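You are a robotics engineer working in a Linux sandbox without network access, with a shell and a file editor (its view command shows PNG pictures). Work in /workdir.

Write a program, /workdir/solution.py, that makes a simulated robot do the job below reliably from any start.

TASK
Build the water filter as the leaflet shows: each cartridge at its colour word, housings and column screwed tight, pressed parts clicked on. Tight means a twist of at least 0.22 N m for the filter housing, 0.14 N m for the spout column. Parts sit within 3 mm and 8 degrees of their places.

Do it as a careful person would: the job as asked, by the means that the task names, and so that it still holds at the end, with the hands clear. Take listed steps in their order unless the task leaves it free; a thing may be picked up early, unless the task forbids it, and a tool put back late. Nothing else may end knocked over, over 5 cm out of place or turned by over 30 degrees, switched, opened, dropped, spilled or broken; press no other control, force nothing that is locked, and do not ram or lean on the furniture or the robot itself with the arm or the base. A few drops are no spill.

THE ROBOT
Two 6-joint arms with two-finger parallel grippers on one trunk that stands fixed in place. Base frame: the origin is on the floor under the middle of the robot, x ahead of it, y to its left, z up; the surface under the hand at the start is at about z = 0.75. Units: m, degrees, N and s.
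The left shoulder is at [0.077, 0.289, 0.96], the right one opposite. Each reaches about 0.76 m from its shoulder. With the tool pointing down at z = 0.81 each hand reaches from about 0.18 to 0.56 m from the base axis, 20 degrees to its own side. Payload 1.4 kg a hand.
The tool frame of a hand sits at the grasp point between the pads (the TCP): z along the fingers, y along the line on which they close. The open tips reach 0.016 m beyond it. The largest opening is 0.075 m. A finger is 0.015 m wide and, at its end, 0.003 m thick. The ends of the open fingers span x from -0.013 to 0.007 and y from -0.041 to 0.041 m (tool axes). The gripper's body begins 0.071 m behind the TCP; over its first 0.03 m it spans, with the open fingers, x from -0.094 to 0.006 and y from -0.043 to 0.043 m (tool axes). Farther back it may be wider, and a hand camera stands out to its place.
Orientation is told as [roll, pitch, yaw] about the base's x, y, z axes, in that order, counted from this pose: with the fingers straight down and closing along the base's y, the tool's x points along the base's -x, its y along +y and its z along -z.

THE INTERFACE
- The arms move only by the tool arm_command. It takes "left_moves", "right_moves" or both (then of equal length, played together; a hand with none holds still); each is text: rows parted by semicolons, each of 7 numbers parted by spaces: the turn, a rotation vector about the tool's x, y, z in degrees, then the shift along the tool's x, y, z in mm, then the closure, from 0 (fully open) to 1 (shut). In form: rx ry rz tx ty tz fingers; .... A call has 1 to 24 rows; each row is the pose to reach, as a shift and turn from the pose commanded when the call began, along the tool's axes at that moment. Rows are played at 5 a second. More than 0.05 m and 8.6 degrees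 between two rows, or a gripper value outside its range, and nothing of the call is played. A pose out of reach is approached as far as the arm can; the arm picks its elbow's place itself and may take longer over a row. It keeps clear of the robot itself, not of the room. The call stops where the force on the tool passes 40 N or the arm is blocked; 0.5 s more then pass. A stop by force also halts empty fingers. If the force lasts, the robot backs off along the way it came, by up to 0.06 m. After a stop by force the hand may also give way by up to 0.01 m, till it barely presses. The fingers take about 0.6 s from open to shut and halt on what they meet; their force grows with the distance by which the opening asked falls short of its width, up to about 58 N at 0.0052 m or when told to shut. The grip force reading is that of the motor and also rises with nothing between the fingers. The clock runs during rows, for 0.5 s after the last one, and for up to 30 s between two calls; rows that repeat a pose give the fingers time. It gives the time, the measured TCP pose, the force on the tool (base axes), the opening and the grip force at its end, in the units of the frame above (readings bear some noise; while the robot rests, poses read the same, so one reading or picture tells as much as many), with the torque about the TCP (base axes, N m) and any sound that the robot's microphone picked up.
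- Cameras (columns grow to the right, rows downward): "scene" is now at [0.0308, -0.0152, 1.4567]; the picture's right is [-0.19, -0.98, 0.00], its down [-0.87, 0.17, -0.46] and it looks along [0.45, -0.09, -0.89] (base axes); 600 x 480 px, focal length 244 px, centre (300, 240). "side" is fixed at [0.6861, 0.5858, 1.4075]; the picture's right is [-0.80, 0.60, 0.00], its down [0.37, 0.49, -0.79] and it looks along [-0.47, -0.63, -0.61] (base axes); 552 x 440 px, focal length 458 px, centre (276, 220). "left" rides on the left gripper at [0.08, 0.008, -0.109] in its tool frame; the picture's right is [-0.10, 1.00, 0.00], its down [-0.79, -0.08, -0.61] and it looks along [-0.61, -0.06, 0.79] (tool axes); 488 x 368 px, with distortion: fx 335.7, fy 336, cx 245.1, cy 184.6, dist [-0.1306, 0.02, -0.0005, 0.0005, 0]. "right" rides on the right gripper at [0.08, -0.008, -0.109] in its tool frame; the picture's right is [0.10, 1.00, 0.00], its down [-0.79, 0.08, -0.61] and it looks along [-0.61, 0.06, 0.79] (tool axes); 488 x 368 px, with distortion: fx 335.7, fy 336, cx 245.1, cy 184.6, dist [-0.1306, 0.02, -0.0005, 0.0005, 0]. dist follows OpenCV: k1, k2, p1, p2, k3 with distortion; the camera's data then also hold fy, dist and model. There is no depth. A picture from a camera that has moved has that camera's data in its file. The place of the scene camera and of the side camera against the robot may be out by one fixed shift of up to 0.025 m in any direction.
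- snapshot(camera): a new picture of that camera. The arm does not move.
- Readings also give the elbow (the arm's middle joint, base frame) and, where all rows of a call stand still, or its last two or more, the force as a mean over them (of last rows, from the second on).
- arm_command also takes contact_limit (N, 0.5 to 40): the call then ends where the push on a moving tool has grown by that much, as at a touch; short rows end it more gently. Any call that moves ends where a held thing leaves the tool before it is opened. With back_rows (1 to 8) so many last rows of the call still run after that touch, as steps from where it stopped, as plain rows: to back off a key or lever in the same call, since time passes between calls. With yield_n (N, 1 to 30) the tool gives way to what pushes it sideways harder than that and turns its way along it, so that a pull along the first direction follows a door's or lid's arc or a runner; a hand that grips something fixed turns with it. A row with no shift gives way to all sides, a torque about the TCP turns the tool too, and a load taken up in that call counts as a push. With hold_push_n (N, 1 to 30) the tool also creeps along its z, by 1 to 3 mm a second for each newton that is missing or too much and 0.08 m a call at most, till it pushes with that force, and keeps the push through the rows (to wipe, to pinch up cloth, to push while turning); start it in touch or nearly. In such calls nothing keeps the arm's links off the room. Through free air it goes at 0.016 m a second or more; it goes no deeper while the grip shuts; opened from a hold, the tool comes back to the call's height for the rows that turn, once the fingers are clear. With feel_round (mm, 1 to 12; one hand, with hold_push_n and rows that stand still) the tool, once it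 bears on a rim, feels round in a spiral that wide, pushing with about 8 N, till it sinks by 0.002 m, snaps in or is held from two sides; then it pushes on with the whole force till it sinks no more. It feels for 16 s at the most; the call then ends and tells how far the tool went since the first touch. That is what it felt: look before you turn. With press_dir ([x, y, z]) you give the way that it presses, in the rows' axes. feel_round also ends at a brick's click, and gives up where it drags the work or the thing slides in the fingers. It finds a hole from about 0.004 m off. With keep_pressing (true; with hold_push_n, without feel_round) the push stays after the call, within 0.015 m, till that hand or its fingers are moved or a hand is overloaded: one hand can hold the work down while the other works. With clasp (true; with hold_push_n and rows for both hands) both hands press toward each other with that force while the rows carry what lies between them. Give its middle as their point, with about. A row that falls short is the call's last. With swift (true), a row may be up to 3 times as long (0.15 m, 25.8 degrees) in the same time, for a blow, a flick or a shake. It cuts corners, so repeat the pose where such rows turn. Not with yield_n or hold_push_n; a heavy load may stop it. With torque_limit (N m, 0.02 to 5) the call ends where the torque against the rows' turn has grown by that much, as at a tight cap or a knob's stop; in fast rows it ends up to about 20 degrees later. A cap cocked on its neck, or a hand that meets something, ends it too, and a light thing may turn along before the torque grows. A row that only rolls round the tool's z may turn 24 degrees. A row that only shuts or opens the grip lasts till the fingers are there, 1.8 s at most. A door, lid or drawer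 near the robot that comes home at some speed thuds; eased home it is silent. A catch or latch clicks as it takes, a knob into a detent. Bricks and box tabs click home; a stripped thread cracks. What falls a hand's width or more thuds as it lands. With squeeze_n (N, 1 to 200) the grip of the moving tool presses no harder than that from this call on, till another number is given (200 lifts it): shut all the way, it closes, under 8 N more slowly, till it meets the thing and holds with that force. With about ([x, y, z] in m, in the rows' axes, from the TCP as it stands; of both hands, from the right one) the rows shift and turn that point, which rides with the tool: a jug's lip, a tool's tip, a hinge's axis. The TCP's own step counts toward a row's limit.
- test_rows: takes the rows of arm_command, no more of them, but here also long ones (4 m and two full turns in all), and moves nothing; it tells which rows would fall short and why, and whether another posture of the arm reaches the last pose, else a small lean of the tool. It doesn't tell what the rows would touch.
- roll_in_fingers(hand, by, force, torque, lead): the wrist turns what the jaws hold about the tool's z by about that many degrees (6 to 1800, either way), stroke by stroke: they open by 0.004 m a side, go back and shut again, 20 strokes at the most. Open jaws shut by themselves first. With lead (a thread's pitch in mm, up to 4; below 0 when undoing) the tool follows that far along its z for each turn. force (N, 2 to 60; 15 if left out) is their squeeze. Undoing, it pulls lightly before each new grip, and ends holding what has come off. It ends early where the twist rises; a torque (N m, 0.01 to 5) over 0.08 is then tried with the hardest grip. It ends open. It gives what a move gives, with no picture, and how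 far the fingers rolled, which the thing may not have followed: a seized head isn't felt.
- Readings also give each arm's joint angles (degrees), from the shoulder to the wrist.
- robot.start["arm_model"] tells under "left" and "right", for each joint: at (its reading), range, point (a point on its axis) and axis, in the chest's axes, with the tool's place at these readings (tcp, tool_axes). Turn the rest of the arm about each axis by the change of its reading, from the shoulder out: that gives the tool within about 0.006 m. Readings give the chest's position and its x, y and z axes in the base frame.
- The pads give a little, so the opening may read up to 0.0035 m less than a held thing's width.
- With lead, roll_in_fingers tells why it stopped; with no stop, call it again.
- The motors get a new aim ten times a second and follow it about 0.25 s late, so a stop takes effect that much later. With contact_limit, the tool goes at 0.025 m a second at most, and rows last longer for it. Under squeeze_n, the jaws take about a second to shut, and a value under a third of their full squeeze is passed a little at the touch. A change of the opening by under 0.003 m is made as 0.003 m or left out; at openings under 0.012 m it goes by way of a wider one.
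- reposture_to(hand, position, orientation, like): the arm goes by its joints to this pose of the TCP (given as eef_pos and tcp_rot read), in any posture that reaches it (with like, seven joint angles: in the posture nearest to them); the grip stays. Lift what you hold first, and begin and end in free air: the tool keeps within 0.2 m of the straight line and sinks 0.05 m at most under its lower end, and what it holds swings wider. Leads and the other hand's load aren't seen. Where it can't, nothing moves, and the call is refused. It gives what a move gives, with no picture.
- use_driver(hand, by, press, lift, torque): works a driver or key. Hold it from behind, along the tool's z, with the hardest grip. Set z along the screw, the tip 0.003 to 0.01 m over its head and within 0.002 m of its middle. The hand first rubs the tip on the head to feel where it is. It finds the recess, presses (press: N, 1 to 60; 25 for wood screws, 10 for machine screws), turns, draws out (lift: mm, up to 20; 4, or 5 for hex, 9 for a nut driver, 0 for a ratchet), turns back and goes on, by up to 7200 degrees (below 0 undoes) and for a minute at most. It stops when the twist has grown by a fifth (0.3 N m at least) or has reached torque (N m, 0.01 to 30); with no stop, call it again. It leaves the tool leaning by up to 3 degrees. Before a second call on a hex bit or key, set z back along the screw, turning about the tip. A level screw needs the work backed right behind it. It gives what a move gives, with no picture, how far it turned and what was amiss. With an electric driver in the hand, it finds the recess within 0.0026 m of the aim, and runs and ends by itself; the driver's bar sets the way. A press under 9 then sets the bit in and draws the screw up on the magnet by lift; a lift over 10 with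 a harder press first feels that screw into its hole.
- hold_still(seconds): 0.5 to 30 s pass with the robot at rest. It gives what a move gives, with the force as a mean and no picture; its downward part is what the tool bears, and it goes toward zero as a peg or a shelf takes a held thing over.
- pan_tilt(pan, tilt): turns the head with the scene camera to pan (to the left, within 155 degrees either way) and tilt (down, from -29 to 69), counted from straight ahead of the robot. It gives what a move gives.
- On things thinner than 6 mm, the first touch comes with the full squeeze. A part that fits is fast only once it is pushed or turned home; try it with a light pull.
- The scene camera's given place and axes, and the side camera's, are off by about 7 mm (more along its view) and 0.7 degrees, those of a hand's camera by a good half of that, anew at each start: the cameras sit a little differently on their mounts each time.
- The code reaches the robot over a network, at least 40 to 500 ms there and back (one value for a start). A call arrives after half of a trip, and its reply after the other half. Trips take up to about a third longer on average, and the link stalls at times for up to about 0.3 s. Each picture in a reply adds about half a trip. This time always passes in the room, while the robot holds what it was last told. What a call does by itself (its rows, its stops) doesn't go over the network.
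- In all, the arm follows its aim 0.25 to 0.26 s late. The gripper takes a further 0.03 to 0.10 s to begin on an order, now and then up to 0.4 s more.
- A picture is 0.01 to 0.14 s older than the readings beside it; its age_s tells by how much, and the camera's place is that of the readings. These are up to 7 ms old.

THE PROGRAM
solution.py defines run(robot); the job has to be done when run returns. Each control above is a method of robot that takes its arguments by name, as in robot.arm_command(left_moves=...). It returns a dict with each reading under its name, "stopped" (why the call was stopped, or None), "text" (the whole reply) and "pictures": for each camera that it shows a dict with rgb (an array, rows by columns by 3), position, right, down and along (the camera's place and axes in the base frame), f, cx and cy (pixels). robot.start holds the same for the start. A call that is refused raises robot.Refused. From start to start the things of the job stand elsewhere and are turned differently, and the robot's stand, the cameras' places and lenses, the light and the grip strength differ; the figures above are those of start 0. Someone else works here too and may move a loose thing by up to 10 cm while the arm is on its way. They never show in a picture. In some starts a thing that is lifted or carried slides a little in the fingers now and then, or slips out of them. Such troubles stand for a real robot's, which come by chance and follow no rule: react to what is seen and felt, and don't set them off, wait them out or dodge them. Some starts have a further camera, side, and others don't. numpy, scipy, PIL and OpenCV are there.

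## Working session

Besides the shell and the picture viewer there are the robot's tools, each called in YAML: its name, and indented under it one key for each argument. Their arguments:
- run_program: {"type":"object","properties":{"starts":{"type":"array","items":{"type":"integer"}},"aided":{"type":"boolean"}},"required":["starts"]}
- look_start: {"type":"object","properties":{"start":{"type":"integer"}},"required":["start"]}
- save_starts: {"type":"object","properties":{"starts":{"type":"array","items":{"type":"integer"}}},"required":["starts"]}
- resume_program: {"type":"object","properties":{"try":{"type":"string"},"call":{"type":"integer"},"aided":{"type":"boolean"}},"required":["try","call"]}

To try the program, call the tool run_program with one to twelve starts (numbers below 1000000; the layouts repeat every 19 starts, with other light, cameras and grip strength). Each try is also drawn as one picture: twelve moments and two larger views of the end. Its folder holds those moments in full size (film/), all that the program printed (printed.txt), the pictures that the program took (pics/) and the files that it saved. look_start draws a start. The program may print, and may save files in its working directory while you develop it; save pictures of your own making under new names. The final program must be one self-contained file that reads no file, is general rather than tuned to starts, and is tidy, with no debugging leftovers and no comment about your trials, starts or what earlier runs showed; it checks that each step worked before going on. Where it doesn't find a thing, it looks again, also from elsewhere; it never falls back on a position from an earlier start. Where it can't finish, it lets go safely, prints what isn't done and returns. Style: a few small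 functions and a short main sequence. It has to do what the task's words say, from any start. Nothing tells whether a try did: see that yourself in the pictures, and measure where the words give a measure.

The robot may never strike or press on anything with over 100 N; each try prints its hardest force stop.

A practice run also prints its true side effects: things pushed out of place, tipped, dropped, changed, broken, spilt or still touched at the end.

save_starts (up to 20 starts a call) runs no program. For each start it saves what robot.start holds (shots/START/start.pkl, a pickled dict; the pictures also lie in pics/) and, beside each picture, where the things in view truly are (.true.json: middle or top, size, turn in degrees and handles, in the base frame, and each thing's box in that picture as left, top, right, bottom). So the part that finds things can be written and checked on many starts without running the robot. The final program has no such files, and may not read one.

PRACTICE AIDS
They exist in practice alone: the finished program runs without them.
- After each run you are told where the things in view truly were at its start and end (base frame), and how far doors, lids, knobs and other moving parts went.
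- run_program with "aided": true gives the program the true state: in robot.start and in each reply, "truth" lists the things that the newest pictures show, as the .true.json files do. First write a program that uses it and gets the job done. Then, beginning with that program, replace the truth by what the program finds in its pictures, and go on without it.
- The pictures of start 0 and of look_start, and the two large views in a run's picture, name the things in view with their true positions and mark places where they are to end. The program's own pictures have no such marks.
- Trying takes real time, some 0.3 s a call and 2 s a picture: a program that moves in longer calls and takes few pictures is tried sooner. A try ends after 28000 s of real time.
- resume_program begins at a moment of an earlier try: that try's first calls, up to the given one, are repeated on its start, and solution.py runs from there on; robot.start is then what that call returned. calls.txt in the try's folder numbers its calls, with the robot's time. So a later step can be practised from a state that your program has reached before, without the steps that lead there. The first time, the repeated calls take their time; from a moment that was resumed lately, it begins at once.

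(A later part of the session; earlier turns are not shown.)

```bash
cd /workdir && cat src/exp4.py src/exp6.py src/exp12.py; ls runs | tail -30; ls runs/020_start26 runs/020_start26/* | head -60
```

```text
def lowtip(R): return -(R@np.array([[.007,0,.016],[-.006,0,.016]]).T)[2].min()
def seal_fit(H,wide=1):
    v=H.look();T,q,s=fit(v,H.shape,H.pose@H.held,spread((6*wide,6*wide,1),(3*wide,3*wide,2*wide)),(16,8,4,2));new=inv(H.pose)@T;say(' in hand q %.2f seen %.2f'%(q,s),deg(new@inv(H.held)),'lean',lean(T),'width',H.width,'rel',new[:3,3]*1000)
    LOG[-1][3]['fit']=(H.shape,T)
    if q>.2:H.held=new
    v.hide(H.shape.corners,T);return v
def place_seal(H,S,pit,tilt,side_err=0):
    c=carry(H.rig.base(),S);yaw=azim(H,c);T=aimat(H,S,.04,pit,yaw);H.go(over(H.pose,.9),over(T,.9),T)
    H.rig.loosen_base(1,.4);v=seal_fit(H);say('base',H.rig.see_base(H,v,base_rims([s for s in SOCKETS+[INLET,OUTLET] if s is not S]),(8,4,2)));snapx(H.rig)
    c=carry(H.rig.base(),S);T=aimat(H,S,0,pit,yaw);far=unit((c-T[:3,3])*[1,1,0]);ax=np.cross(UP,far)
    T=frame(p=c)@twist([*ax*rad(tilt),0,0,0])@frame(p=-c)@T
    T[2,3]=c[2]+.014+lowtip(T[:3,:3])+.001;T[:3,3]+=ax*side_err*MM
    for e,h in((4,14),(4,5),(-2.5,0)):
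        H.go(frame(p=far*e*MM+UP*h*MM)@T,step=.004,free=h>5);state(H,S,(e,h))
    seal_fit(H);H.jaws(.016);H.send([H.aim]*2);H.look();H.go(up(H.pose,.04),step=.01);tr(H,'seal')
def pick_seal(H,p,pit,yaw,sg):
    def gp(S):
        R=tool([0,0,0],pit,yaw)[:3,:3];w=carry(S,np.array([0,0,.002]))+sg*.0258*unit(R[:,1]-S[:3,2]*(R[:,1]@S[:3,2]))
        T=frame(R,w-R@[-.002,0,.013]);T[2,3]=w[2]-.0035+lowtip(R);return T
    S=flat(*p);T=gp(S);H.closure=.7;H.go(over(H.pose,.9),over(T,.9),up(T,.04));v=H.look();S,q,s=fit(v,SHAPES['seal'],S,spread((5,5,1),(6,6,2)),(14,8,4,2));LOG[-1][3]['fit']=(SHAPES['seal'],S);say('seal',S[:3,3]*1000,lean(S),q)
    T=gp(S);H.go(up(T,.012));H.go(T,step=.005,free=False);say('at',(H.pose[:3,3]-T[:3,3])*1000);H.jaws(0,squeeze_n=8);H.send([H.aim]*4);say('w',H.width)
    H.held=inv(H.pose)@S;H.held[1,3]=-sg*.0258;H.go(up(H.pose,.05),step=.015);say('w',H.width)
def main(robot):
    robot,rig,L,R=resume(robot,BLOB);R.shape=SHAPES['seal'];R.width=.005
    R.held=frame(tool([0,0,0],25,0)[:3,:3].T,[-.002,-.0258,.009])
    place_seal(R,SOCKETS[1],25,12);mark(L,R)
    pick_seal(R,(.505,-.244,.761),20,8,1);place_seal(R,SOCKETS[0],20,12,2);mark(L,R)
    pick_seal(R,(.505,-.424,.761),20,-20,1);place_seal(R,SOCKETS[2],20,3);mark(L,R)
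def main(robot):
    robot,rig,L,R=resume(robot,BLOB);H=R
    for k,mode in((2,'B'),(1,'A'),(0,'B')):
        c=carry(rig.base(),SOCKETS[k]);H.closure=.72;H.go(tool(c+[0,0,.065],20,azim(H,c)))
        v=H.look();rig.loosen_base(1,.4);say(rig.see_base(H,v,base_rims([INLET,OUTLET]),(8,4,2)));seat=rig.base()@frame(p=SOCKETS[k]);a,s0,s1=hanging(v,seat);say('hang',a and np.degrees(a),s0,s1)
        d=-seat[:3,:3]@[np.cos(a),np.sin(a),0];yaw=np.degrees(np.arctan2(d[1],d[0]))+90;yaw=azim(H,c)+(yaw-azim(H,c)+90)%180-90
        def at(r,z,pit):
            Rm=tool([0,0,0],pit,yaw)[:3,:3];return frame(Rm,seat[:3,3]+d*r*MM+UP*z*MM-Rm@[.002,0,.016])
        pit=[p for p in range(0,60,5) if H.reaches(at(25,30,p))][0];say('yaw',yaw,'pit',pit)
        def go(r,z):
            H.go(at(r,z,pit),step=.003,free=z>20);tip=carry(H.pose,[.002,0,.016])-seat[:3,3];say('  ',r,z,tip@d*1000,tip[2]*1000,H.reply['right_ft_force'],H.width)
        if mode=='B':
            H.go(at(22.5,30,pit));go(22.5,0);H.jaws(0,squeeze_n=3);H.send([H.aim]*4);H.look();go(22.5,9);H.look();go(22.5,-1);H.look();H.jaws(.021)
        else:
            H.closure=0;H.go(at(-4,30,pit));go(-4,0);go(-15,0);H.look();go(-15,9);H.look();go(-15,-1);H.look();go(-4,1)
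        H.go(up(H.pose,.045),step=.01);tr(H,'seal');mark(L,R)
def grasp_at(T,g,pit,yaw): return tool(carry(T,[0,0,g]),pit,yaw)@frame(p=[0,0,-.01])
def take(H,name,p,g,pit,yaw,squeeze,opening,pyaw=np.pi,keyed=False,safe=.93):
    sh=SHAPES[name];T=flat(*p,pyaw);H.closure=0;hover=up(grasp_at(T,g,pit,yaw),sh.height-g+.035)
    H.go(over(H.pose,safe),over(hover,safe),hover);v=H.look()
    if name=='knob':
        sft=np.array([(x,y,0) for x in range(-120,120,4) for y in range(-120,120,4)])*MM;sc=colour_score(v,sh,T,sft);best=sft[sc>sc.max()-.03].mean(0);say('knob shift',best*1000,sc.max());T=frame(p=best)@T
        if norm(best)>.02: hover=frame(p=best)@hover;H.go(hover);v=H.look()
    T1,q,s=fit(v,sh,T,spread((1,1,8),(6,6,1)),(14,8,4,2));say(name,'seen %.2f'%q,(T1[:3,3]-T[:3,3])*1000,lean(T1),np.degrees(np.arctan2(T1[1,0],T1[0,0])));LOG[-1][3]['fit']=(sh,T1)
    T=flat(*T1[:3,3],np.arctan2(T1[1,0],T1[0,0]))
    if keyed: yaw=np.degrees(np.arctan2(-T[1,0],-T[0,0]))
    G=grasp_at(T,g,pit,yaw);H.closure=1-opening/OPEN;H.go(up(G,sh.height-g+.015),step=.02);H.go(G,step=.008);say(' at grasp',(H.pose[:3,3]-G[:3,3])*1000)
    r=H.jaws(0,squeeze_n=squeeze);r=H.send([H.aim]*5);say(' width',H.width,r[H.side+'_gripper_force'])
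    H.held=inv(H.pose)@T;H.held[1,3]-=carry(H.held,[0,0,g])[1];H.shape=sh
    H.go(up(H.pose,.04),step=.01);inhand(H)
def settle(H,T,log=True):
    q=H.rig.joints(H.side,T);way=np.sign(H.rig.joints(H.side,up(T,-.01))-q);way[[0,4,5]]=1
    aim=q+FRICTION*way+getattr(H,'learnt',0);goal=carry(T@H.held,[0,0,0]);E=[]
    for k in range(5):
        back=aim-way*rad([1,2.8,2.2,1.8,1.6,1.6]);H.send(in_steps(H.aim,back)+[back,back,.5*(back+aim),aim,aim])
        e=(carry(H.pose@H.held,[0,0,0])-goal)*1000;E.append(e.round(1))
        if k==0: say('    dq',np.degrees(q-H.q))
        if norm(e[:2])<.4 and abs(e[2])<1.2: break
        aim=aim+q-H.q
    H.learnt=aim-q-FRICTION*way;say('    settle',*E)
def peck(H,S,entry,pit,yaw,o,depth=.007):
    T=aimat(H,S,entry,pit,yaw);T=frame(p=turn(2,rad(yaw))@[o[0]*MM,o[1]*MM,0])@T;q=H.rig.joints(H.side,T);f=lambda q:carry(H.rig.tool(H.side,q)@H.held,[0,0,0])
    j=np.array([0,1,0,0,0,0]);rate=(f(q)-f(q+j*1e-3))[2]/1e-3
    settle(H,H.rig.tool(H.side,q-j*.003/rate));a=H.aim.copy();H.send([a+j*(.003+depth)/rate*k/4 for k in(1,2,3,4,4)]);state(H,S,f'peck {o}')
def seat(H,S,entry,pit,yaw,offs,forces,floor):
    hover(H,S,entry,pit,yaw,.93,base_rims(SOCKETS))
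    for o in offs:
        peck(H,S,entry,pit,yaw,o)
        if o is not offs[-1]: H.go(up(H.pose,.012),free=False,step=.006)
    T=aimat(H,S,0,pit,yaw)
    for n in forces:
        if off(H,S)[2]<floor*1000+2: break
        r=push(H,T,S,n,3);state(H,S,f'push {n}')
    inhand(H);H.play(H.q)
def main(robot):
    robot,rig,L,R=resume(robot,BLOB);H=R;pit=30;offs=[(0,2.5),(2.5,0),(0,-1.5),(-1.5,0),(0,0)]
    for name,p,S in(('strainer',(.305,-.235,.754),INLET),('limiter',(.4,-.235,.754),OUTLET)):
        take(H,name,p,.0175,pit,azim(H,p),20,.035);seat(H,S,.0112,pit,15,offs,(2,),.003);leave(H,.035,.04);tr(H,name);mark(L,R)
    take(H,'elbow',(.32,-.3,.754),.022,pit,0,50,.05,keyed=True);seat(H,INLET,.0112,pit,0,offs,(3,6,10,15,20,26),-1);leave(H,.05,.05);tr(H,'elbow');mark(L,R)
    take(H,'knob',(.313,-.369,.754),.011,pit,-10,50,.05);seat(H,PIN,.011,pit,20,offs,(3,6,10,15,20,26),-1);leave(H,.05,.05);H.look();mark(L,R)
    take(H,'column',(.4425,-.317,.754),.042,pit,0,30,.052);seat(H,OUTLET,.0112,pit,20,offs,(3,6),-1);leave(H,.05,.06);tr(H,'column');mark(L,R)
002_start5
003_start0
004_start0
005_start0
005_start15
005_start4
006_start4
007_start4
008_start4
009_start4
010_start4
011_start4
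012_start4
013_start4
014_start4
015_start11
016_start4
017_start4
018_start4
019_start1
019_start13
019_start16
019_start5
020_start19
020_start20
020_start26
020_start30
020_start33
020_start36
runs/020_start26/calls.txt
runs/020_start26/dev.txt
runs/020_start26/film.png
runs/020_start26/log.pkl
runs/020_start26/printed.txt
runs/020_start26/solution.py

runs/020_start26:
calls.txt
dev.txt
film
film.png
log.pkl
pics
printed.txt
solution.py

runs/020_start26/film:
00_0s.png
01_18s.png
02_32s.png
03_43s.png
04_53s.png
05_67s.png
06_80s.png
07_95s.png
08_110s.png
09_131s.png
10_147s.png
11_159s.png

runs/020_start26/pics:
000_left.json
000_left.png
000_right.json
000_right.png
000_scene.json
000_scene.png
000_side.json
000_side.png
005_right.json
005_right.png
007_right.json
007_right.png
010_right.json
010_right.png
012_right.json
012_right.png
015_right.json
015_right.png
017_right.json
017_right.png
020_right.json
020_right.png
022_right.json
022_right.png
025_right.json
025_right.png
029_right.json
029_right.png
```

View /workdir/start0/pics/000_side.png

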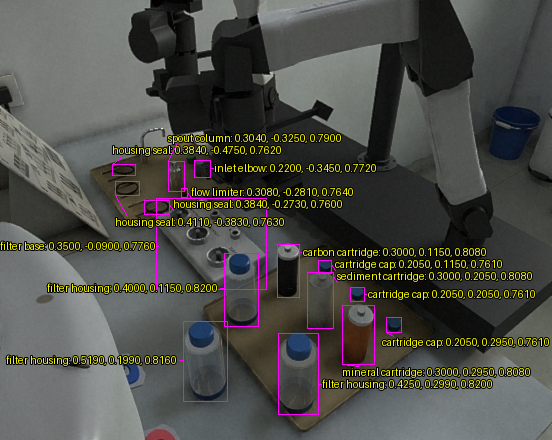

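```bash
cd /workdir && cat lay.py && python3 lay.py; ls shots; cat runs/020_start26/printed.txt | head -30
```

```text
import json,glob,pickle,numpy as np
for s in range(19):
    T={}
    for f in glob.glob(f'shots/{s}/pics/*.true.json'):
        for t in json.load(open(f))['things']:
            T[(t['name'],tuple(t['centre']))]=t
    st=pickle.load(open(f'shots/{s}/start.pkl','rb'))
    print('S',s,'side' in st['pictures'],st.get('head pan, tilt'),st['left_eef_pos'],st['left_tcp_rot'],st['right_eef_pos'],st['right_tcp_rot'],st['chest position'],st['pictures']['left']['f'],st['pictures']['left']['rgb'].shape)
    print('    '+' '.join(f"{k[0].split()[0][:4]}{k[0].split()[-1][:3]}({int(k[1][0]*1000)},{int(k[1][1]*1000)}"+(f",y{int(T[k]['yaw'])}" if k[0] in('filter base','inlet elbow') else '')+(f",z{int(k[1][2]*1000)}" if k[0] in('filter base',) else '')+(f",t{T[k]['tilt']}" if T[k]['tilt'] else '')+")" for k in sorted(T)))
S 0 True [-11.2, 62.9] [0.3214, 0.0993, 0.9799] [-1.1, -0.9, -0.1] [0.2944, -0.1566, 0.9985] [0.5, 0.0, 0.0] [0.0001, -0.0, 0.9599] 335.7 (368, 488, 3)
    carbcar(300,115) cartcap(205,115) cartcap(205,205) cartcap(205,295) filtbas(350,-90,y-90,z776) filthou(400,115) filthou(425,299) filthou(519,199) flowlim(308,-281) houssea(384,-475,t12) houssea(384,-273,t8) houssea(411,-383) inleelb(220,-345,y-91) minecar(300,295) sedicar(300,205) spoucol(304,-325)
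S 1 True None [0.2832, 0.4344, 1.0081] [0.4, 0.1, 0.0] [0.2411, -0.4888, 1.0042] [-0.6, -0.2, -0.3] [0.0001, -0.0, 0.9598] 335.7 (368, 488, 3)
    carbcar(493,63) cartcap(392,239) cartcap(395,149) cartcap(398,59) filtbas(550,-140,y-90,z776) filthou(590,157) filthou(593,67) filthou(609,269) flowlim(486,-336) houssea(586,-528) houssea(590,-348) houssea(664,-197) inleelb(397,-399,y-91) inlestr(391,-334) minecar(486,243) sedicar(490,153)
S 2 True None [0.2921, 0.4171, 0.9769] [0.8, 0.5, 0.1] [0.3417, -0.1988, 0.9789] [0.8, -0.5, 0.1] [-0.0001, -0.0, 0.9601] 335.7 (368, 488, 3)
    carbcar(450,65) cartcap(355,65) cartcap(355,155) cartcap(355,245) filtbas(500,-140,y-90,z776) filthou(527,238) filthou(550,65) filthou(658,180) flowlim(450,-335) houssea(545,-550,t10) houssea(555,-435) houssea(555,-345) inleelb(363,-400,y-90) inlestr(355,-335) minecar(450,245) sedicar(450,155)
S 3 True None [0.3169, 0.1155, 0.9791] [0.2, -0.9, 0.0] [0.3405, -0.2014, 0.9791] [1.0, -0.7, -0.1] [-0.0002, -0.0, 0.96] 335.7 (368, 488, 3)
    carbcar(410,126) cartcap(315,133) cartcap(322,223) cartcap(328,313) filtbas(450,-90,y-90,z776) filthou(510,119) filthou(516,209) filthou(523,299) flowlim(400,-285) houssea(505,-385) houssea(505,-295) houssea(518,-474) inleelb(313,-350,y-90) inlestr(305,-285) minecar(423,306) sedicar(400,254)
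S 4 True None [0.3049, 0.1392, 0.979] [-0.2, -0.6, -0.2] [0.3017, -0.1404, 0.9789] [0.8, 0.0, 0.2] [0.0, 0.0, 0.9598] 335.7 (368, 488, 3)
    carbcar(400,165) cartcap(305,165) cartcap(305,255) cartcap(305,345) filtbas(450,-40,y-90,z776) filthou(500,165) filthou(500,255) filthou(623,341) flowlim(400,-235) houssea(505,-425) houssea(505,-335) houssea(505,-245) inleelb(313,-300,y-90) inlestr(305,-235) minecar(400,345) sedicar(390,289)
S 5 True None [0.2911, 0.1656, 1.0088] [0.9, 0.1, -0.2] [0.265, -0.058, 1.0153] [0.7, -0.1, 0.7] [-0.0001, -0.0001, 0.9599] 335.7 (368, 488, 3)
    carbcar(296,213) cartcap(201,218) cartcap(205,308) cartcap(210,398) filtbas(387,-32,y3,z776) filthou(395,208) filthou(400,298) filthou(428,479) flowlim(300,-185) houssea(378,-204,t8) houssea(405,-375) houssea(405,-285) inleelb(213,-250,y-90) minecar(305,393) sedicar(300,303) spoucol(269,-251)
S 6 True [-21.4, 60.0] [0.3031, 0.3875, 0.9767] [0.8, 1.1, 0.3] [0.3527, -0.3007, 0.9787] [0.5, -0.5, 0.7] [-0.0, -0.0001, 0.9599] 335.7 (368, 488, 3)
    carbcar(400,15) cartcap(305,15) cartcap(305,105) cartcap(305,195) filtbas(450,-190,y-90,z776) filthou(489,184) filthou(500,15) filthou(617,101) flowlim(384,-384) houssea(463,-371,t8) houssea(489,-596) houssea(489,-484) inleelb(297,-450,y-90) inlestr(289,-385) minecar(400,195) sedicar(400,105)
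S 7 True None [0.2876, 0.4227, 0.9753] [0.9, 0.7, 0.3] [0.2293, -0.5006, 0.9773] [-0.5, 0.4, -0.2] [-0.0, 0.0, 0.9599] 335.7 (368, 488, 3)
    carbcar(484,74) cartcap(389,83) cartcap(398,172) cartcap(406,262) filtbas(552,-147,y-89,z776) filthou(583,64) filthou(592,222) filthou(712,237) flowlim(500,-335) houssea(605,-435) houssea(623,-350,t12) houssea(645,-523,t2) inleelb(413,-400,y-90) inlestr(405,-335) minecar(501,253) sedicar(492,163)
S 8 True None [0.279, 0.4363, 0.9756] [0.7, 0.8, 0.2] [0.3238, -0.2219, 0.979] [0.6, 0.4, 0.0] [-0.0, 0.0001, 0.9599] 335.7 (368, 488, 3)
    carbcar(450,115) cartcap(355,115) cartcap(355,205) cartcap(355,295) filtbas(511,-94,y-87,z776) filthou(529,266) filthou(550,115) filthou(675,263) flowlim(450,-285) houssea(555,-385) houssea(572,-488,t8) houssea(589,-303,t1) inleelb(363,-350,y-90) inlestr(355,-285) minecar(450,295) sedicar(417,236)
S 9 True None [0.2515, 0.4769, 0.9763] [0.5, 0.1, 0.3] [0.2732, -0.4455, 0.9761] [-0.3, 0.1, -0.2] [-0.0, 0.0001, 0.96] 335.7 (368, 488, 3)
    carbcar(450,215) cartcap(355,215) cartcap(355,305) cartcap(355,395) filtbas(500,10,y-90,z776) filthou(550,215) filthou(550,305) filthou(703,366) flowlim(450,-185) houssea(509,-184,t8) houssea(555,-285) houssea(583,-379,t1) inleelb(363,-250,y-90) inlestr(355,-185) minecar(450,395) sedicar(442,338)
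S 10 True None [0.2928, 0.4171, 0.9763] [0.9, 0.5, 0.3] [0.3102, -0.2439, 0.9791] [0.7, -0.4, 0.1] [0.0001, 0.0001, 0.9599] 335.7 (368, 488, 3)
    carbcar(368,80) cartcap(274,89) cartcap(283,179) cartcap(292,268) filtbas(450,-140,y-90,z776) filthou(468,70) filthou(477,159) filthou(605,211) flowlim(398,-337) houssea(513,-413,t8) houssea(541,-323,t2) houssea(542,-528,t1) inleelb(314,-405,y-87) inlestr(303,-341) minecar(387,259) sedicar(378,169)
S 11 True [-5.9, 65.9] [0.3012, 0.1505, 0.9788] [0.0, -0.9, -0.2] [0.311, -0.3036, 0.9799] [-0.6, -1.7, 0.0] [-0.0001, -0.0, 0.9599] 335.7 (368, 488, 3)
    carbcar(266,162) cartcap(171,165) cartcap(173,255) cartcap(175,344) filtbas(350,-40,y-90,z776) filthou(366,160) filthou(368,250) filthou(487,331) flowlim(300,-235) houssea(405,-335) houssea(425,-246,t1) houssea(438,-418,t1) inleelb(213,-300,y-90) inlestr(205,-235) minecar(270,342) sedicar(268,252)
S 12 True [3.0, 59.5] [0.294, 0.1581, 0.9794] [-0.8, -0.2, 0.0] [0.3106, -0.1175, 0.9785] [0.5, 0.3, 0.2] [-0.0, 0.0001, 0.9601] 335.7 (368, 488, 3)
    carbcar(425,160) cartcap(329,250) cartcap(329,340) cartcap(330,160) filtbas(455,-44,y-90,z776) filthou(461,484) filthou(524,251) filthou(525,161) flowlim(400,-235) houssea(461,-219,t11) houssea(480,-428,t12) houssea(521,-334) inleelb(313,-300,y-90) inlestr(305,-235) minecar(424,340) sedicar(424,250)
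S 13 True None [0.2754, 0.4431, 0.9764] [-0.2, 0.9, 0.1] [0.2467, -0.4788, 0.9772] [0.0, 0.2, -0.3] [-0.0001, 0.0001, 0.96] 335.7 (368, 488, 3)
    carbcar(500,115) cartcap(405,115) cartcap(405,205) cartcap(405,295) filtbas(550,-90,y-90,z776) filthou(600,115) filthou(706,204) filthou(743,346) flowlim(485,-282) houssea(552,-286,t8) houssea(556,-471,t11) houssea(589,-382) inleelb(397,-346,y-90) inlestr(390,-281) minecar(500,295) sedicar(500,205)
S 14 True None [0.2548, 0.4701, 0.9769] [0.0, 0.3, 0.1] [0.2703, -0.455, 0.9768] [-0.6, 0.6, -0.2] [-0.0002, 0.0001, 0.9598] 335.7 (368, 488, 3)
    carbcar(450,165) cartcap(355,165) cartcap(355,255) cartcap(355,345) filtbas(500,-40,y-90,z776) filthou(544,462) filthou(550,165) filthou(550,255) flowlim(450,-235) houssea(534,-444,t8) houssea(566,-281,t8) houssea(619,-135) inleelb(363,-300,y-90) inlestr(355,-235) minecar(450,345) sedicar(450,255)
S 15 True None [0.2994, 0.1471, 0.9789] [-0.8, -0.3, -0.2] [0.2975, -0.1506, 0.9786] [0.8, -0.1, 0.0] [-0.0, -0.0, 0.96] 335.7 (368, 488, 3)
    carbcar(353,165) cartcap(251,341) cartcap(254,251) cartcap(258,161) filtbas(400,-40,y-90,z776) filthou(421,355) filthou(449,259) filthou(453,169) flowlim(316,-231) houssea(421,-238) houssea(425,-328) houssea(428,-418) inleelb(231,-299,y-88) inlestr(221,-235) minecar(345,345) sedicar(349,255)
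S 16 True None [0.2669, 0.4531, 0.9758] [0.8, 0.5, 0.3] [0.3088, -0.13, 0.98] [1.4, -1.0, 0.3] [0.0002, -0.0, 0.96] 335.7 (368, 488, 3)
    carbcar(483,248) cartcap(300,159) cartcap(390,156) cartcap(480,153) filtbas(462,-44,y-88,z776) filthou(307,354) filthou(487,348) filthou(625,292) flowlim(400,-235) houssea(474,-431,t10) houssea(495,-332) houssea(505,-245) inleelb(313,-300,y-90) inlestr(305,-235) minecar(303,254) sedicar(393,251)
S 17 True None [0.2527, 0.4751, 0.9769] [0.1, -0.1, 0.2] [0.3035, -0.1394, 0.9789] [1.0, -0.4, 0.2] [-0.0002, -0.0001, 0.96] 335.7 (368, 488, 3)
    carbcar(400,165) cartcap(305,165) cartcap(305,255) cartcap(305,345) filtbas(450,-40,y-90,z776) filthou(486,316) filthou(500,165) filthou(592,348) flowlim(400,-235) houssea(478,-381,t13) houssea(497,-216,t12) houssea(562,-132) inleelb(313,-300,y-90) inlestr(305,-235) minecar(400,345) sedicar(400,255)
S 18 True None [0.2889, 0.4198, 0.9772] [0.0, 0.3, 0.3] [0.3443, -0.1991, 0.9786] [-0.4, -0.8, 0.0] [-0.0001, 0.0, 0.96] 335.7 (368, 488, 3)
    carbcar(428,62) cartcap(330,240) cartcap(331,150) cartcap(333,60) filtbas(500,-140,y-90,z776) filthou(506,244) filthou(526,153) filthou(528,63) flowlim(427,-335) houssea(512,-529,t13) houssea(565,-355,t1) houssea(611,-219) inleelb(339,-399,y-91) inlestr(332,-334) minecar(425,242) sedicar(426,152)
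0
1
10
11
12
13
14
15
16
17
18
2
3
4
5
6
7
8
9
```

```bash
cd /workdir && cat runs/018_start4/dev.txt | cut -c1-220 | head -120
```

```text
-30 0 0.159 0.169 0.176 0.179 0.179 0.361*
-15 0 0.166 0.175 0.181 0.185 0.181 0.162
0 0 0.198 0.188 0.208 0.219 0.214 0.200
5 0 0.213 0.204 0.208 0.229 0.226 0.213
10 0 0.225 0.220 0.210 0.236 0.240 0.226
20 0 0.304 0.291 0.240 0.238 0.256 0.254
30 0 0.315 0.315 0.315 0.250 0.259 0.271
45 0 0.324 0.324 0.324 0.324 0.262 0.270
0 45 0.205 0.205 0.205 0.196 0.190 0.180
30 45 0.270 0.270 0.270 0.210 0.197 0.205
0 90 0.215 0.216 0.216 0.203 0.195 0.164
30 90 0.215 0.215 0.215 0.206 0.195 0.178
30 -90 0.261* 0.261* 0.261* 0.261* 0.261* 0.261*
0 -110 0.242 0.243 0.243 0.216 0.197 0.205
knob shift [6. 0. 0.] 0.7853765869140625
knob seen 0.60 [-4.72 -0.11  0.88] [ 0.2 -0. ] 179.74846546565405
 at grasp [-1.02  0.02 -0.78]
 width 0.0245 53.3
 in hand q 0.60 seen 0.50 [ 0.5 -0.9 -0.   2.1  0.2 -2.1] lean [-1.3  0.8] width 0.0245
 in hand q 0.61 seen 0.50 [ 1.1  1.4 -0.1 -0.3  0.1  0.2] lean [1. 1.] width 0.0245
 base True [ 0.   0.   0.   0.1 -0.8  0. ] off [-1.97  0.56 24.81]
     [0.8 0.4]
  peck (0, 0) [ 0.81 -0.54  2.11] lean [0.8 0.5] F [-0.3, 0.4, 2.2] [-0.03, -0.04, -0.01] w 0.0245 stop None
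  push 4 [ 0.22 -0.75  1.65] lean [0.5 0.3] F [1.2, -0.3, 9.3] [-0.05, -0.02, 0.03] w 0.0245 stop None
  push 8 [ 0.25 -0.91  0.86] lean [0.3 0.4] F [1.3, 1.2, 13.0] [-0.07, 0.0, -0.02] w 0.0245 stop None
  push 12 [ 0.45 -1.02  0.4 ] lean [0.  0.3] F [1.3, 0.1, 16.8] [-0.06, 0.01, 0.03] w 0.0245 stop None
  push 16 [ 0.65 -1.2   0.01] lean [-0.1  0.3] F [0.3, 0.1, 18.9] [-0.01, -0.02, 0.01] w 0.0245 stop None
   #200 369s arm_command {}  {'heard': 'snap'}
  push 20 [ 0.78 -0.77 -1.27] lean [-0.2  0.3] F [-1.5, -0.2, 22.3] [-0.14, -0.1, -0.04] w 0.0245 stop None
  eased [ 0.17 -0.02  0.92] lean [-0.3  0.1] F [-0.3, 0.3, 0.6] [-0.18, -0.06, 0.01] w 0.0245 stop None
 in hand q 0.55 seen 0.51 [ 0.6 -0.1 -0.   0.2  0.1 -0.4] lean [-0.5  0.6] width 0.0245
  left [-0.01 -0.12  0.73]
MARK 206
column seen 0.38 [-0.68 -0.34 -0.5 ] [-0.3 -0.1] 179.96858955592393
 at grasp [ 1.33  1.89 -0.29]
 width 0.029 26.6
 in hand q 0.36 seen 0.77 [ 0.  -0.  -0.1 -0.4  0.2  0.1] lean [0.2 0. ] width 0.029
 in hand q 0.44 seen 0.76 [ 0.1  0.   0.  -0.4  0.2  0.3] lean [0.1 0.2] width 0.029
 base True [ 0.   0.   0.1 -0.5  0.3  0. ] off [ 2.1  -1.62 30.5 ]
     [-0.8  1.2] [-0.1 -1.2] [0.6 0.6]
  peck (0, 0) [-1.37 -1.43  4.54] lean [1.  0.5] F [-1.2, -1.4, 3.1] [0.02, -0.16, 0.05] w 0.0291 stop None
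MARK 221
  stroke [0.74 1.41 3.76] lean [0.1 0.2] F [0.6, -0.7, -3.4] [-0.18, 0.01, 0.08] w 0.029 stop None
  pull -4 [0.84 2.39 4.87] lean [-0.1  0.2] F [0.7, 0.6, -8.1] [-0.13, 0.01, -0.01] w 0.029 stop None
 in hand q 0.30 seen 0.76 [ 0.   0.4 -0.   0.1 -0.  -0.1] lean [ 0.4 -0. ] width 0.029
0 col q 0.40 z 4.5 []
  stroke [0.59 1.55 3.87] lean [-0.1  0. ] F [0.3, -0.4, 0.0] [-0.05, -0.09, 0.02] w 0.0291 stop None
1 col q 0.42 z 4.0 []
  stroke [0.54 1.69 3.4 ] lean [-0.2  0.1] F [-0.2, -1.8, 0.0] [-0.16, 0.1, 0.07] w 0.0291 stop None
2 col q 0.44 z 3.4 []
  stroke [0.31 0.99 2.63] lean [-0.4  0.1] F [-0.5, -1.6, -0.1] [-0.22, 0.01, 0.05] w 0.0291 stop None
3 col q 0.46 z 2.8 []
  stroke [0.3  1.43 2.27] lean [-0.1  0. ] F [0.0, 0.4, 0.2] [-0.09, -0.03, 0.05] w 0.0291 stop None
4 col q 0.44 z 2.2 []
  stroke [-0.17  0.02  1.32] lean [ 0.2 -0.1] F [0.5, -0.4, 0.3] [-0.24, 0.08, 0.02] w 0.0291 stop None
5 col q 0.43 z 1.7 []
  stroke [-0.27 -0.05  0.61] lean [ 0.3 -0.2] F [-1.6, -2.8, -0.5] [0.04, 0.06, 0.08] w 0.0291 stop None
6 col q 0.42 z 1.2 []
  stroke [0.38 0.59 0.68] lean [-0.   0.1] F [0.3, -1.9, 0.5] [-0.11, 0.12, 0.07] w 0.0291 stop None
7 col q 0.45 z 0.6 []
  stroke [0.15 0.76 0.63] lean [0.1 0. ] F [-0.5, -1.8, -0.4] [0.02, -0.05, 0.03] w 0.0291 stop None
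8 col q 0.42 z 0.1 []
   #305 581s arm_command {'torque_limit': 0.15} stopped in row 13 (right hand): the torque grew by the amount asked; the commanded pose is now the measured one {'stopped in row 13 (right hand)': 'the torque grew by the a
  stroke [ 0.16  1.2  -1.31] lean [-0.1  0.3] F [-0.1, 0.0, 0.2] [0.12, 0.03, -0.07] w 0.0291 stop stopped in row 13 (right hand): the torque grew by the amount asked; the commanded pose is now the measured one
MARK 305
  sq 20 y 37 37.8 [ 1.39 -2.1  -1.72] lean [0.1 0.5] F [1.1, -0.7, -2.9] [0.06, 0.04, 0.26] w 0.0291 stop None
  sq 20 y 34 35.0 [ 2.02 -2.2  -1.9 ] lean [0.3 0.6] F [-0.8, -0.9, -4.4] [-0.08, 0.02, 0.13] w 0.0291 stop None
  sq 20 y 31 32.2 [ 1.33 -2.36 -1.67] lean [0.4 0.5] F [-0.2, -1.3, -4.2] [-0.09, -0.03, 0.21] w 0.0291 stop None
  sq 20 y 28 29.4 [ 1.53 -2.47 -1.61] lean [0.3 0.8] F [-1.0, -2.6, -4.6] [0.05, -0.02, 0.27] w 0.0291 stop None
[]
  sq 30 y 37 37.9 [-2.18  2.56  2.43] lean [-0.6 -0.4] F [2.3, 0.6, -0.1] [-0.04, 0.1, 0.13] w 0.029 stop None
  sq 30 y 34 35.2 [-2.05  2.34  1.85] lean [-0.4 -0.2] F [0.6, -0.6, 1.5] [0.09, -0.03, 0.19] w 0.029 stop None
  sq 30 y 31 32.6 [-1.77  2.58  1.81] lean [-0.5 -0.2] F [0.2, -0.7, 2.2] [0.06, -0.09, 0.22] w 0.029 stop None
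  sq 30 y 28 29.9 [-1.83  3.22  1.78] lean [-0.8  0.1] F [2.2, -1.0, 0.4] [0.0, 0.05, 0.25] w 0.0288 stop None
[]
  left [ 0.87 -0.01  1.44]
MARK 331
spout seen 0.49 [-1.98  1.47  0.22] [-0.3  0.5] -176.02060747645373
 at grasp [0.37 0.11 0.29]
 width 0.0077 54.0
 in hand q 0.47 seen 0.75 [ 0.1 -1.7  0.1  1.4  0.2 -2.1] lean [-1.8 -0.1] width 0.0077
MARK 339
 in hand q 0.55 seen 0.72 [ 0.2  0.1  0.8  0.5 -0.1 -1.5] lean [ 0.5 -0.5] width 0.0077
 base True [ 0.   0.   0.  -0.1  0.9  0. ] off [ 0.37 -2.78 26.11]
     [-0.3  0.2]
  peck (0, 0) [ 0.39 -1.43  5.2 ] lean [1.3 0.9] F [0.6, -0.6, -0.6] [0.01, 0.02, 0.02] w 0.0077 stop None
  push 4 [ 0.11 -1.68 -0.64] lean [0.7 0.4] F [1.1, 0.8, 5.2] [-0.02, 0.11, 0.01] w 0.0077 stop None
   #345 640s arm_command {}  {'heard': 'snap'}
  push 8 [-0.25 -1.8  -2.73] lean [0.6 0.3] F [0.9, 0.3, 10.4] [-0.06, 0.28, -0.01] w 0.0077 stop None
  eased [ 0.03 -0.59 -1.31] lean [0.3 0.2] F [-0.4, -0.4, 0.7] [0.02, 0.16, -0.11] w 0.0077 stop None
 in hand q 0.54 seen 0.74 [-0.  -0.5  0.2  0.3 -0.2  0. ] lean [-0.1  0.1] width 0.0077
  left [1.03 0.39 2.43]
MARK 351
```

```bash
cd /workdir && cat runs/017_start4/dev.txt | grep -v settle | grep -v dq | cut -c1-150 | head -70; cat runs/020_start19/printed.txt runs/020_start20/printed.txt; tail -3 runs/020_start19/dev.txt; cat calls.py blob.py; grep -h -o "stopped.*" runs/*/dev.txt | cut -c1-170 | sed 's/row [0-9]*/row N/' | sort | uniq -c | sort -rn | head
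```

```text
strainer seen 0.57 [ 2.25  2.15 -0.31] [-0.4 -0.2] -179.99315508963144
   #30 70s arm_command {}  {'right hand out of reach, approached as far as the arm can': "row 1 (row 1: the arm would meet the robot's body; short by 
   #31 70s arm_command {}  {'right hand out of reach, approached as far as the arm can': "row 1 (row 1: the arm would meet the robot's body; short by 
 at grasp [-6.74 -3.06 29.96]
   #32 74s arm_command {'squeeze_n': 20}  
 width 0.0 10.4
 in hand q 0.00 seen 1.00 [-0.2  0.3  0.1 -2.4 -0.6 -0.1] lean [-0.9 -0.3] width 0.0
 in hand q 0.22 seen 1.00 [ 0.7  0.3 -0.4 -1.5  2.6 -0.4] lean [-0.1  0.9] width 0.0
 base True [ 0.   0.  -0.   0.4  0.3  0. ] off [-1.42  0.24 25.28]
  peck (0, 2.5) [ 1.7  -4.92  0.15] lean [1.1 0.6] F [-0.6, -0.4, 0.6] [0.03, 0.02, -0.01] w 0.0 stop None
  peck (2.5, 0) [ 2.   -4.41 -0.85] lean [1.6 1. ] F [0.5, 0.4, 0.3] [-0.02, -0.02, 0.02] w 0.0 stop None
  peck (0, -1.5) [ 2.86 -1.39  8.47] lean [0.5 0.1] F [-0.5, -0.9, 1.0] [-0.03, -0.01, -0.02] w 0.0 stop None
  peck (-1.5, 0) [ 2.03 -3.95  1.61] lean [0.9 0.6] F [0.1, 0.1, 0.0] [0.01, -0.01, 0.01] w 0.0 stop None
  peck (0, 0) [ 0.27 -2.89  3.97] lean [0.6 0.5] F [-0.1, -0.7, -0.4] [-0.01, -0.02, -0.06] w 0.0 stop None
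 in hand q 0.30 seen 1.00 [ 1.  -0.4 -0.6  1.4  0.5  0.3] lean [-0.1  1.4] width 0.0
  left [ 0.37  0.53 -1.36]
  truth [('inlet strainer', [0.305, -0.235, 0.764], -90.0, 0, [0.754, 0.774])]
MARK 76
limiter seen 0.74 [-0.03  1.61 -0.  ] [-0.4  0. ] -179.99599047568725
 at grasp [-0.03 -0.19 -0.89]
   #81 157s arm_command {'squeeze_n': 20}  
 width 0.0115 18.8
 in hand q 0.36 seen 0.46 [ 0.  -0.2 -0.  -0.5  0.2 -0.7] lean [-0.8 -0.2] width 0.0115
 in hand q 0.34 seen 0.46 [-0.2 -0.3  0.1  0.1 -0.1 -0.4] lean [-0.2 -0.5] width 0.0115
 base True [ 0.   0.  -0.   0.7 -1.3  0. ] off [ 0.59 -0.28 23.25]
  peck (0, 2.5) [-1.86 -0.33  4.54] lean [0.1 0.1] F [-0.4, -1.1, 0.4] [0.01, -0.01, 0.02] w 0.0115 stop None
  peck (2.5, 0) [-1.17  0.12  4.87] lean [0.6 0.1] F [0.1, -0.6, 0.1] [-0.02, 0.0, -0.02] w 0.0115 stop None
  peck (0, -1.5) [-0.62  0.4   7.76] lean [ 0.1 -0.4] F [0.1, 0.0, 0.4] [-0.05, 0.01, -0.04] w 0.0115 stop None
  peck (-1.5, 0) [-1.06  0.25  4.88] lean [-0.   0.1] F [0.5, -0.3, 0.2] [-0.02, -0.01, 0.0] w 0.0115 stop None
  peck (0, 0) [-1.64 -0.15  9.43] lean [-0.4  0. ] F [-0.6, -1.6, 1.4] [-0.02, 0.01, 0.02] w 0.0115 stop None
  push 2 [-0.72  0.14  6.03] lean [-0.3  0.2] F [0.3, 0.0, 1.3] [-0.02, 0.03, 0.01] w 0.0115 stop None
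 in hand q 0.21 seen 0.38 [-0.5  0.8  0.3 -3.3 -0.  -0.4] lean [ 0.7 -0.1] width 0.0115
  left [ 0.7  0.1 -1. ]
  truth [('flow limiter', [0.409, -0.081, 0.79], -86.0, 0, [0.78, 0.8])]
MARK 127
elbow seen 0.68 [ 1.39  2.09 -0.55] [0.3 0.2] -179.84076856083837
 at grasp [0.57 0.69 0.3 ]
   #132 241s arm_command {'squeeze_n': 50}  
 width 0.028 54.0
 in hand q 0.66 seen 0.74 [ 0.3  0.8 -1.2 -0.6  0.3 -1.9] lean [-0.1  0.7] width 0.028
 in hand q 0.61 seen 0.74 [ 1.6  0.2  3.1  0.3  0.2 -0.3] lean [ 0.3 -0.4] width 0.028
 base True [ 0.   0.  -0.  -0.4  0.4  0. ] off [ 0.53 -4.75 23.34]
  peck (0, 2.5) [-1.02 -1.21  3.77] lean [0.4 0.4] F [-0.3, -1.4, 0.3] [-0.03, -0.04, 0.02] w 0.0278 stop None
  peck (2.5, 0) [-1.25  2.24 11.34] lean [-0.2 -0.1] F [-1.5, -2.7, 4.6] [0.01, 0.08, 0.03] w 0.0278 stop None
  peck (0, -1.5) [ 0.26 -0.36  3.29] lean [-0.1 -0.1] F [-0.8, -0.9, -0.3] [0.0, 0.01, 0.0] w 0.0278 stop None
  peck (-1.5, 0) [-2.62 -1.3  11.42] lean [-0.1 -0.1] F [-0.2, -1.4, 6.4] [-0.06, 0.04, 0.02] w 0.0278 stop None
  peck (0, 0) [ 0.18 -0.33  3.91] lean [0.3 0. ] F [0.2, -1.1, 1.2] [-0.03, 0.02, 0.01] w 0.0278 stop None
  push 3 [0.27 0.2  0.84] lean [0.2 0.3] F [-0.3, 0.8, 5.7] [0.0, 0.05, 0.05] w 0.0278 stop None
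  push 6 [ 0.57 -0.35 -0.04] lean [0.1 0.5] F [0.8, 0.1, 7.3] [0.0, 0.07, 0.03] w 0.0278 stop None
  push 10 [ 0.58 -0.7  -0.75] lean [0.2 0.5] F [0.6, -0.3, 12.8] [-0.03, 0.01, 0.03] w 0.0278 stop None
   #174 316s arm_command {}  {'heard': 'snap'}
  push 15 [ 1.3  -1.84 -2.89] lean [0.5 0.7] F [-0.4, -0.3, 16.5] [-0.01, 0.13, -0.02] w 0.0278 stop None
  push 20 [ 3.18 -5.16 -5.53] lean [0.9 1.1] F [0.1, 0.3, 21.4] [-0.03, 0.14, 0.02] w 0.0278 stop None
  push 26 [  5.24  -7.1  -10.65] lean [1.4 1.7] F [-1.5, -0.5, 27.4] [-0.1, 0.02, 0.02] w 0.0278 stop None
 in hand q 0.65 seen 0.73 [ 1.1  0.5  1.6 -0.   0.2 -0.1] lean [2.  1.8] width 0.0278
  left [ 1.11  1.15 -2.01]
  truth [('inlet elbow', [0.402, 0.001, 0.799], -90.0, 0, [0.78, 0.817])]
MARK 182
knob shift [2. 0. 0.] 0.8296662139892578
knob seen 0.56 [-4.42  0.29  1.52] [-0.4  0.1] 179.86826520171235
   #186 333s arm_command {}  {'right hand out of reach, approached as far as the arm can': "row 1 (row 1: the arm would meet the robot's body; short b
   #187 334s arm_command {}  {'right hand out of reach, approached as far as the arm can': "row 2 (row 2: the arm would meet the robot's body; short b
 at grasp [ 1.51 -0.01 34.25]
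   #188 335s arm_command {'squeeze_n': 50}  
 width 0.0 32.9
 in hand q 0.00 seen 1.00 [-0. -0.  0. -0.  0. -0.] lean [-1.5  0.5] width 0.0
 in hand q 0.00 seen 1.00 [-0.  0. -0. -0. -0. -0.] lean [0.3 0.1] width 0.0
 base True [ 0.   0.   0.1 -0.  -0.5  0. ] off [-0.98 -0.07 22.57]
  peck (0, 2.5) [-2.26 -5.04  4.86] lean [1.1 0.4] F [-0.8, -0.1, 1.0] [0.0, -0.02, 0.04] w 0.0 stop None
  peck (2.5, 0) [ 1.27 -3.33  1.96] lean [1.3 0.1] F [-0.7, 0.9, 0.4] [-0.04, -0.01, 0.0] w 0.0 stop None
EXC
EXC
                  ~~~~~^^^
IndexError: list index out of range

import pickle,sys
L=pickle.load(open(f'/workdir/runs/{sys.argv[1]}/log.pkl','rb'));want=set()
for a in sys.argv[2:]:
    a=a.split('-');want|=set(range(int(a[0]),int(a[-1])+1))
for l in L:
    if l[0]=='call' and l[1] in want:
        k,r=l[3],l[4];side='left' if 'left_moves' in k or k.get('hand')=='left' else 'right';rows=k.get(side+'_moves','').split(';')
        print(l[1],r['time_s'],side[0],len(rows),' '.join('%.1f'%float(x) for x in rows[-1].split()),{a:b for a,b in k.items() if 'moves' not in a and a!='press_dir'} or '',r[side+'_eef_pos'],r[side+'_tcp_rot'],r[side+'_ft_force'],r[side+'_width'],r[side+'_gripper_force'],(r['stopped'] or '')[:60])
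import pickle,sys,zlib,base64
L=pickle.load(open(f'/workdir/runs/{sys.argv[1]}/log.pkl','rb'));m=[l for l in L if l[0]=='mark' and l[1]==int(sys.argv[2])][0]
open('/workdir/src/blob.py','w').write('BLOB=%r\n'%base64.b85encode(zlib.compress(pickle.dumps(m[1:]))))
      3 stopped in row N (right hand): the held thing left the tool; the commanded pose is now the measured one {'stopped in row 5 (right hand)': 'the held thing left the tool; t
      3 stopped in row N (right hand): the force on the tool changed by as much as was asked; the commanded pose now lies on the row's line, as far along as the tool got {'stoppe
      3 stopped in row N (right hand): the force on the tool changed by as much as was asked; the commanded pose now lies on the row's line, as far along as the tool got
      1 stopped in row N (right hand): the torque grew by the amount asked; the commanded pose is now the measured one {'stopped in row 13 (right hand)': 'the torque grew by the
      1 stopped in row N (right hand): the torque grew by the amount asked; the commanded pose is now the measured one
      1 stopped in row N (right hand): the held thing left the tool; the commanded pose is now the measured one {'stopped in row 9 (right hand)': 'the held thing left the tool; t
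      1 stopped in row N (right hand): the force on the tool passed its limit at 40 N (the readings are from after the stop); the commanded pose is now the measured one {'stops s
      1 stopped in row N (right hand): the force on the tool passed its limit at 40 N (the readings are from after the stop); the commanded pose is now the measured one
```

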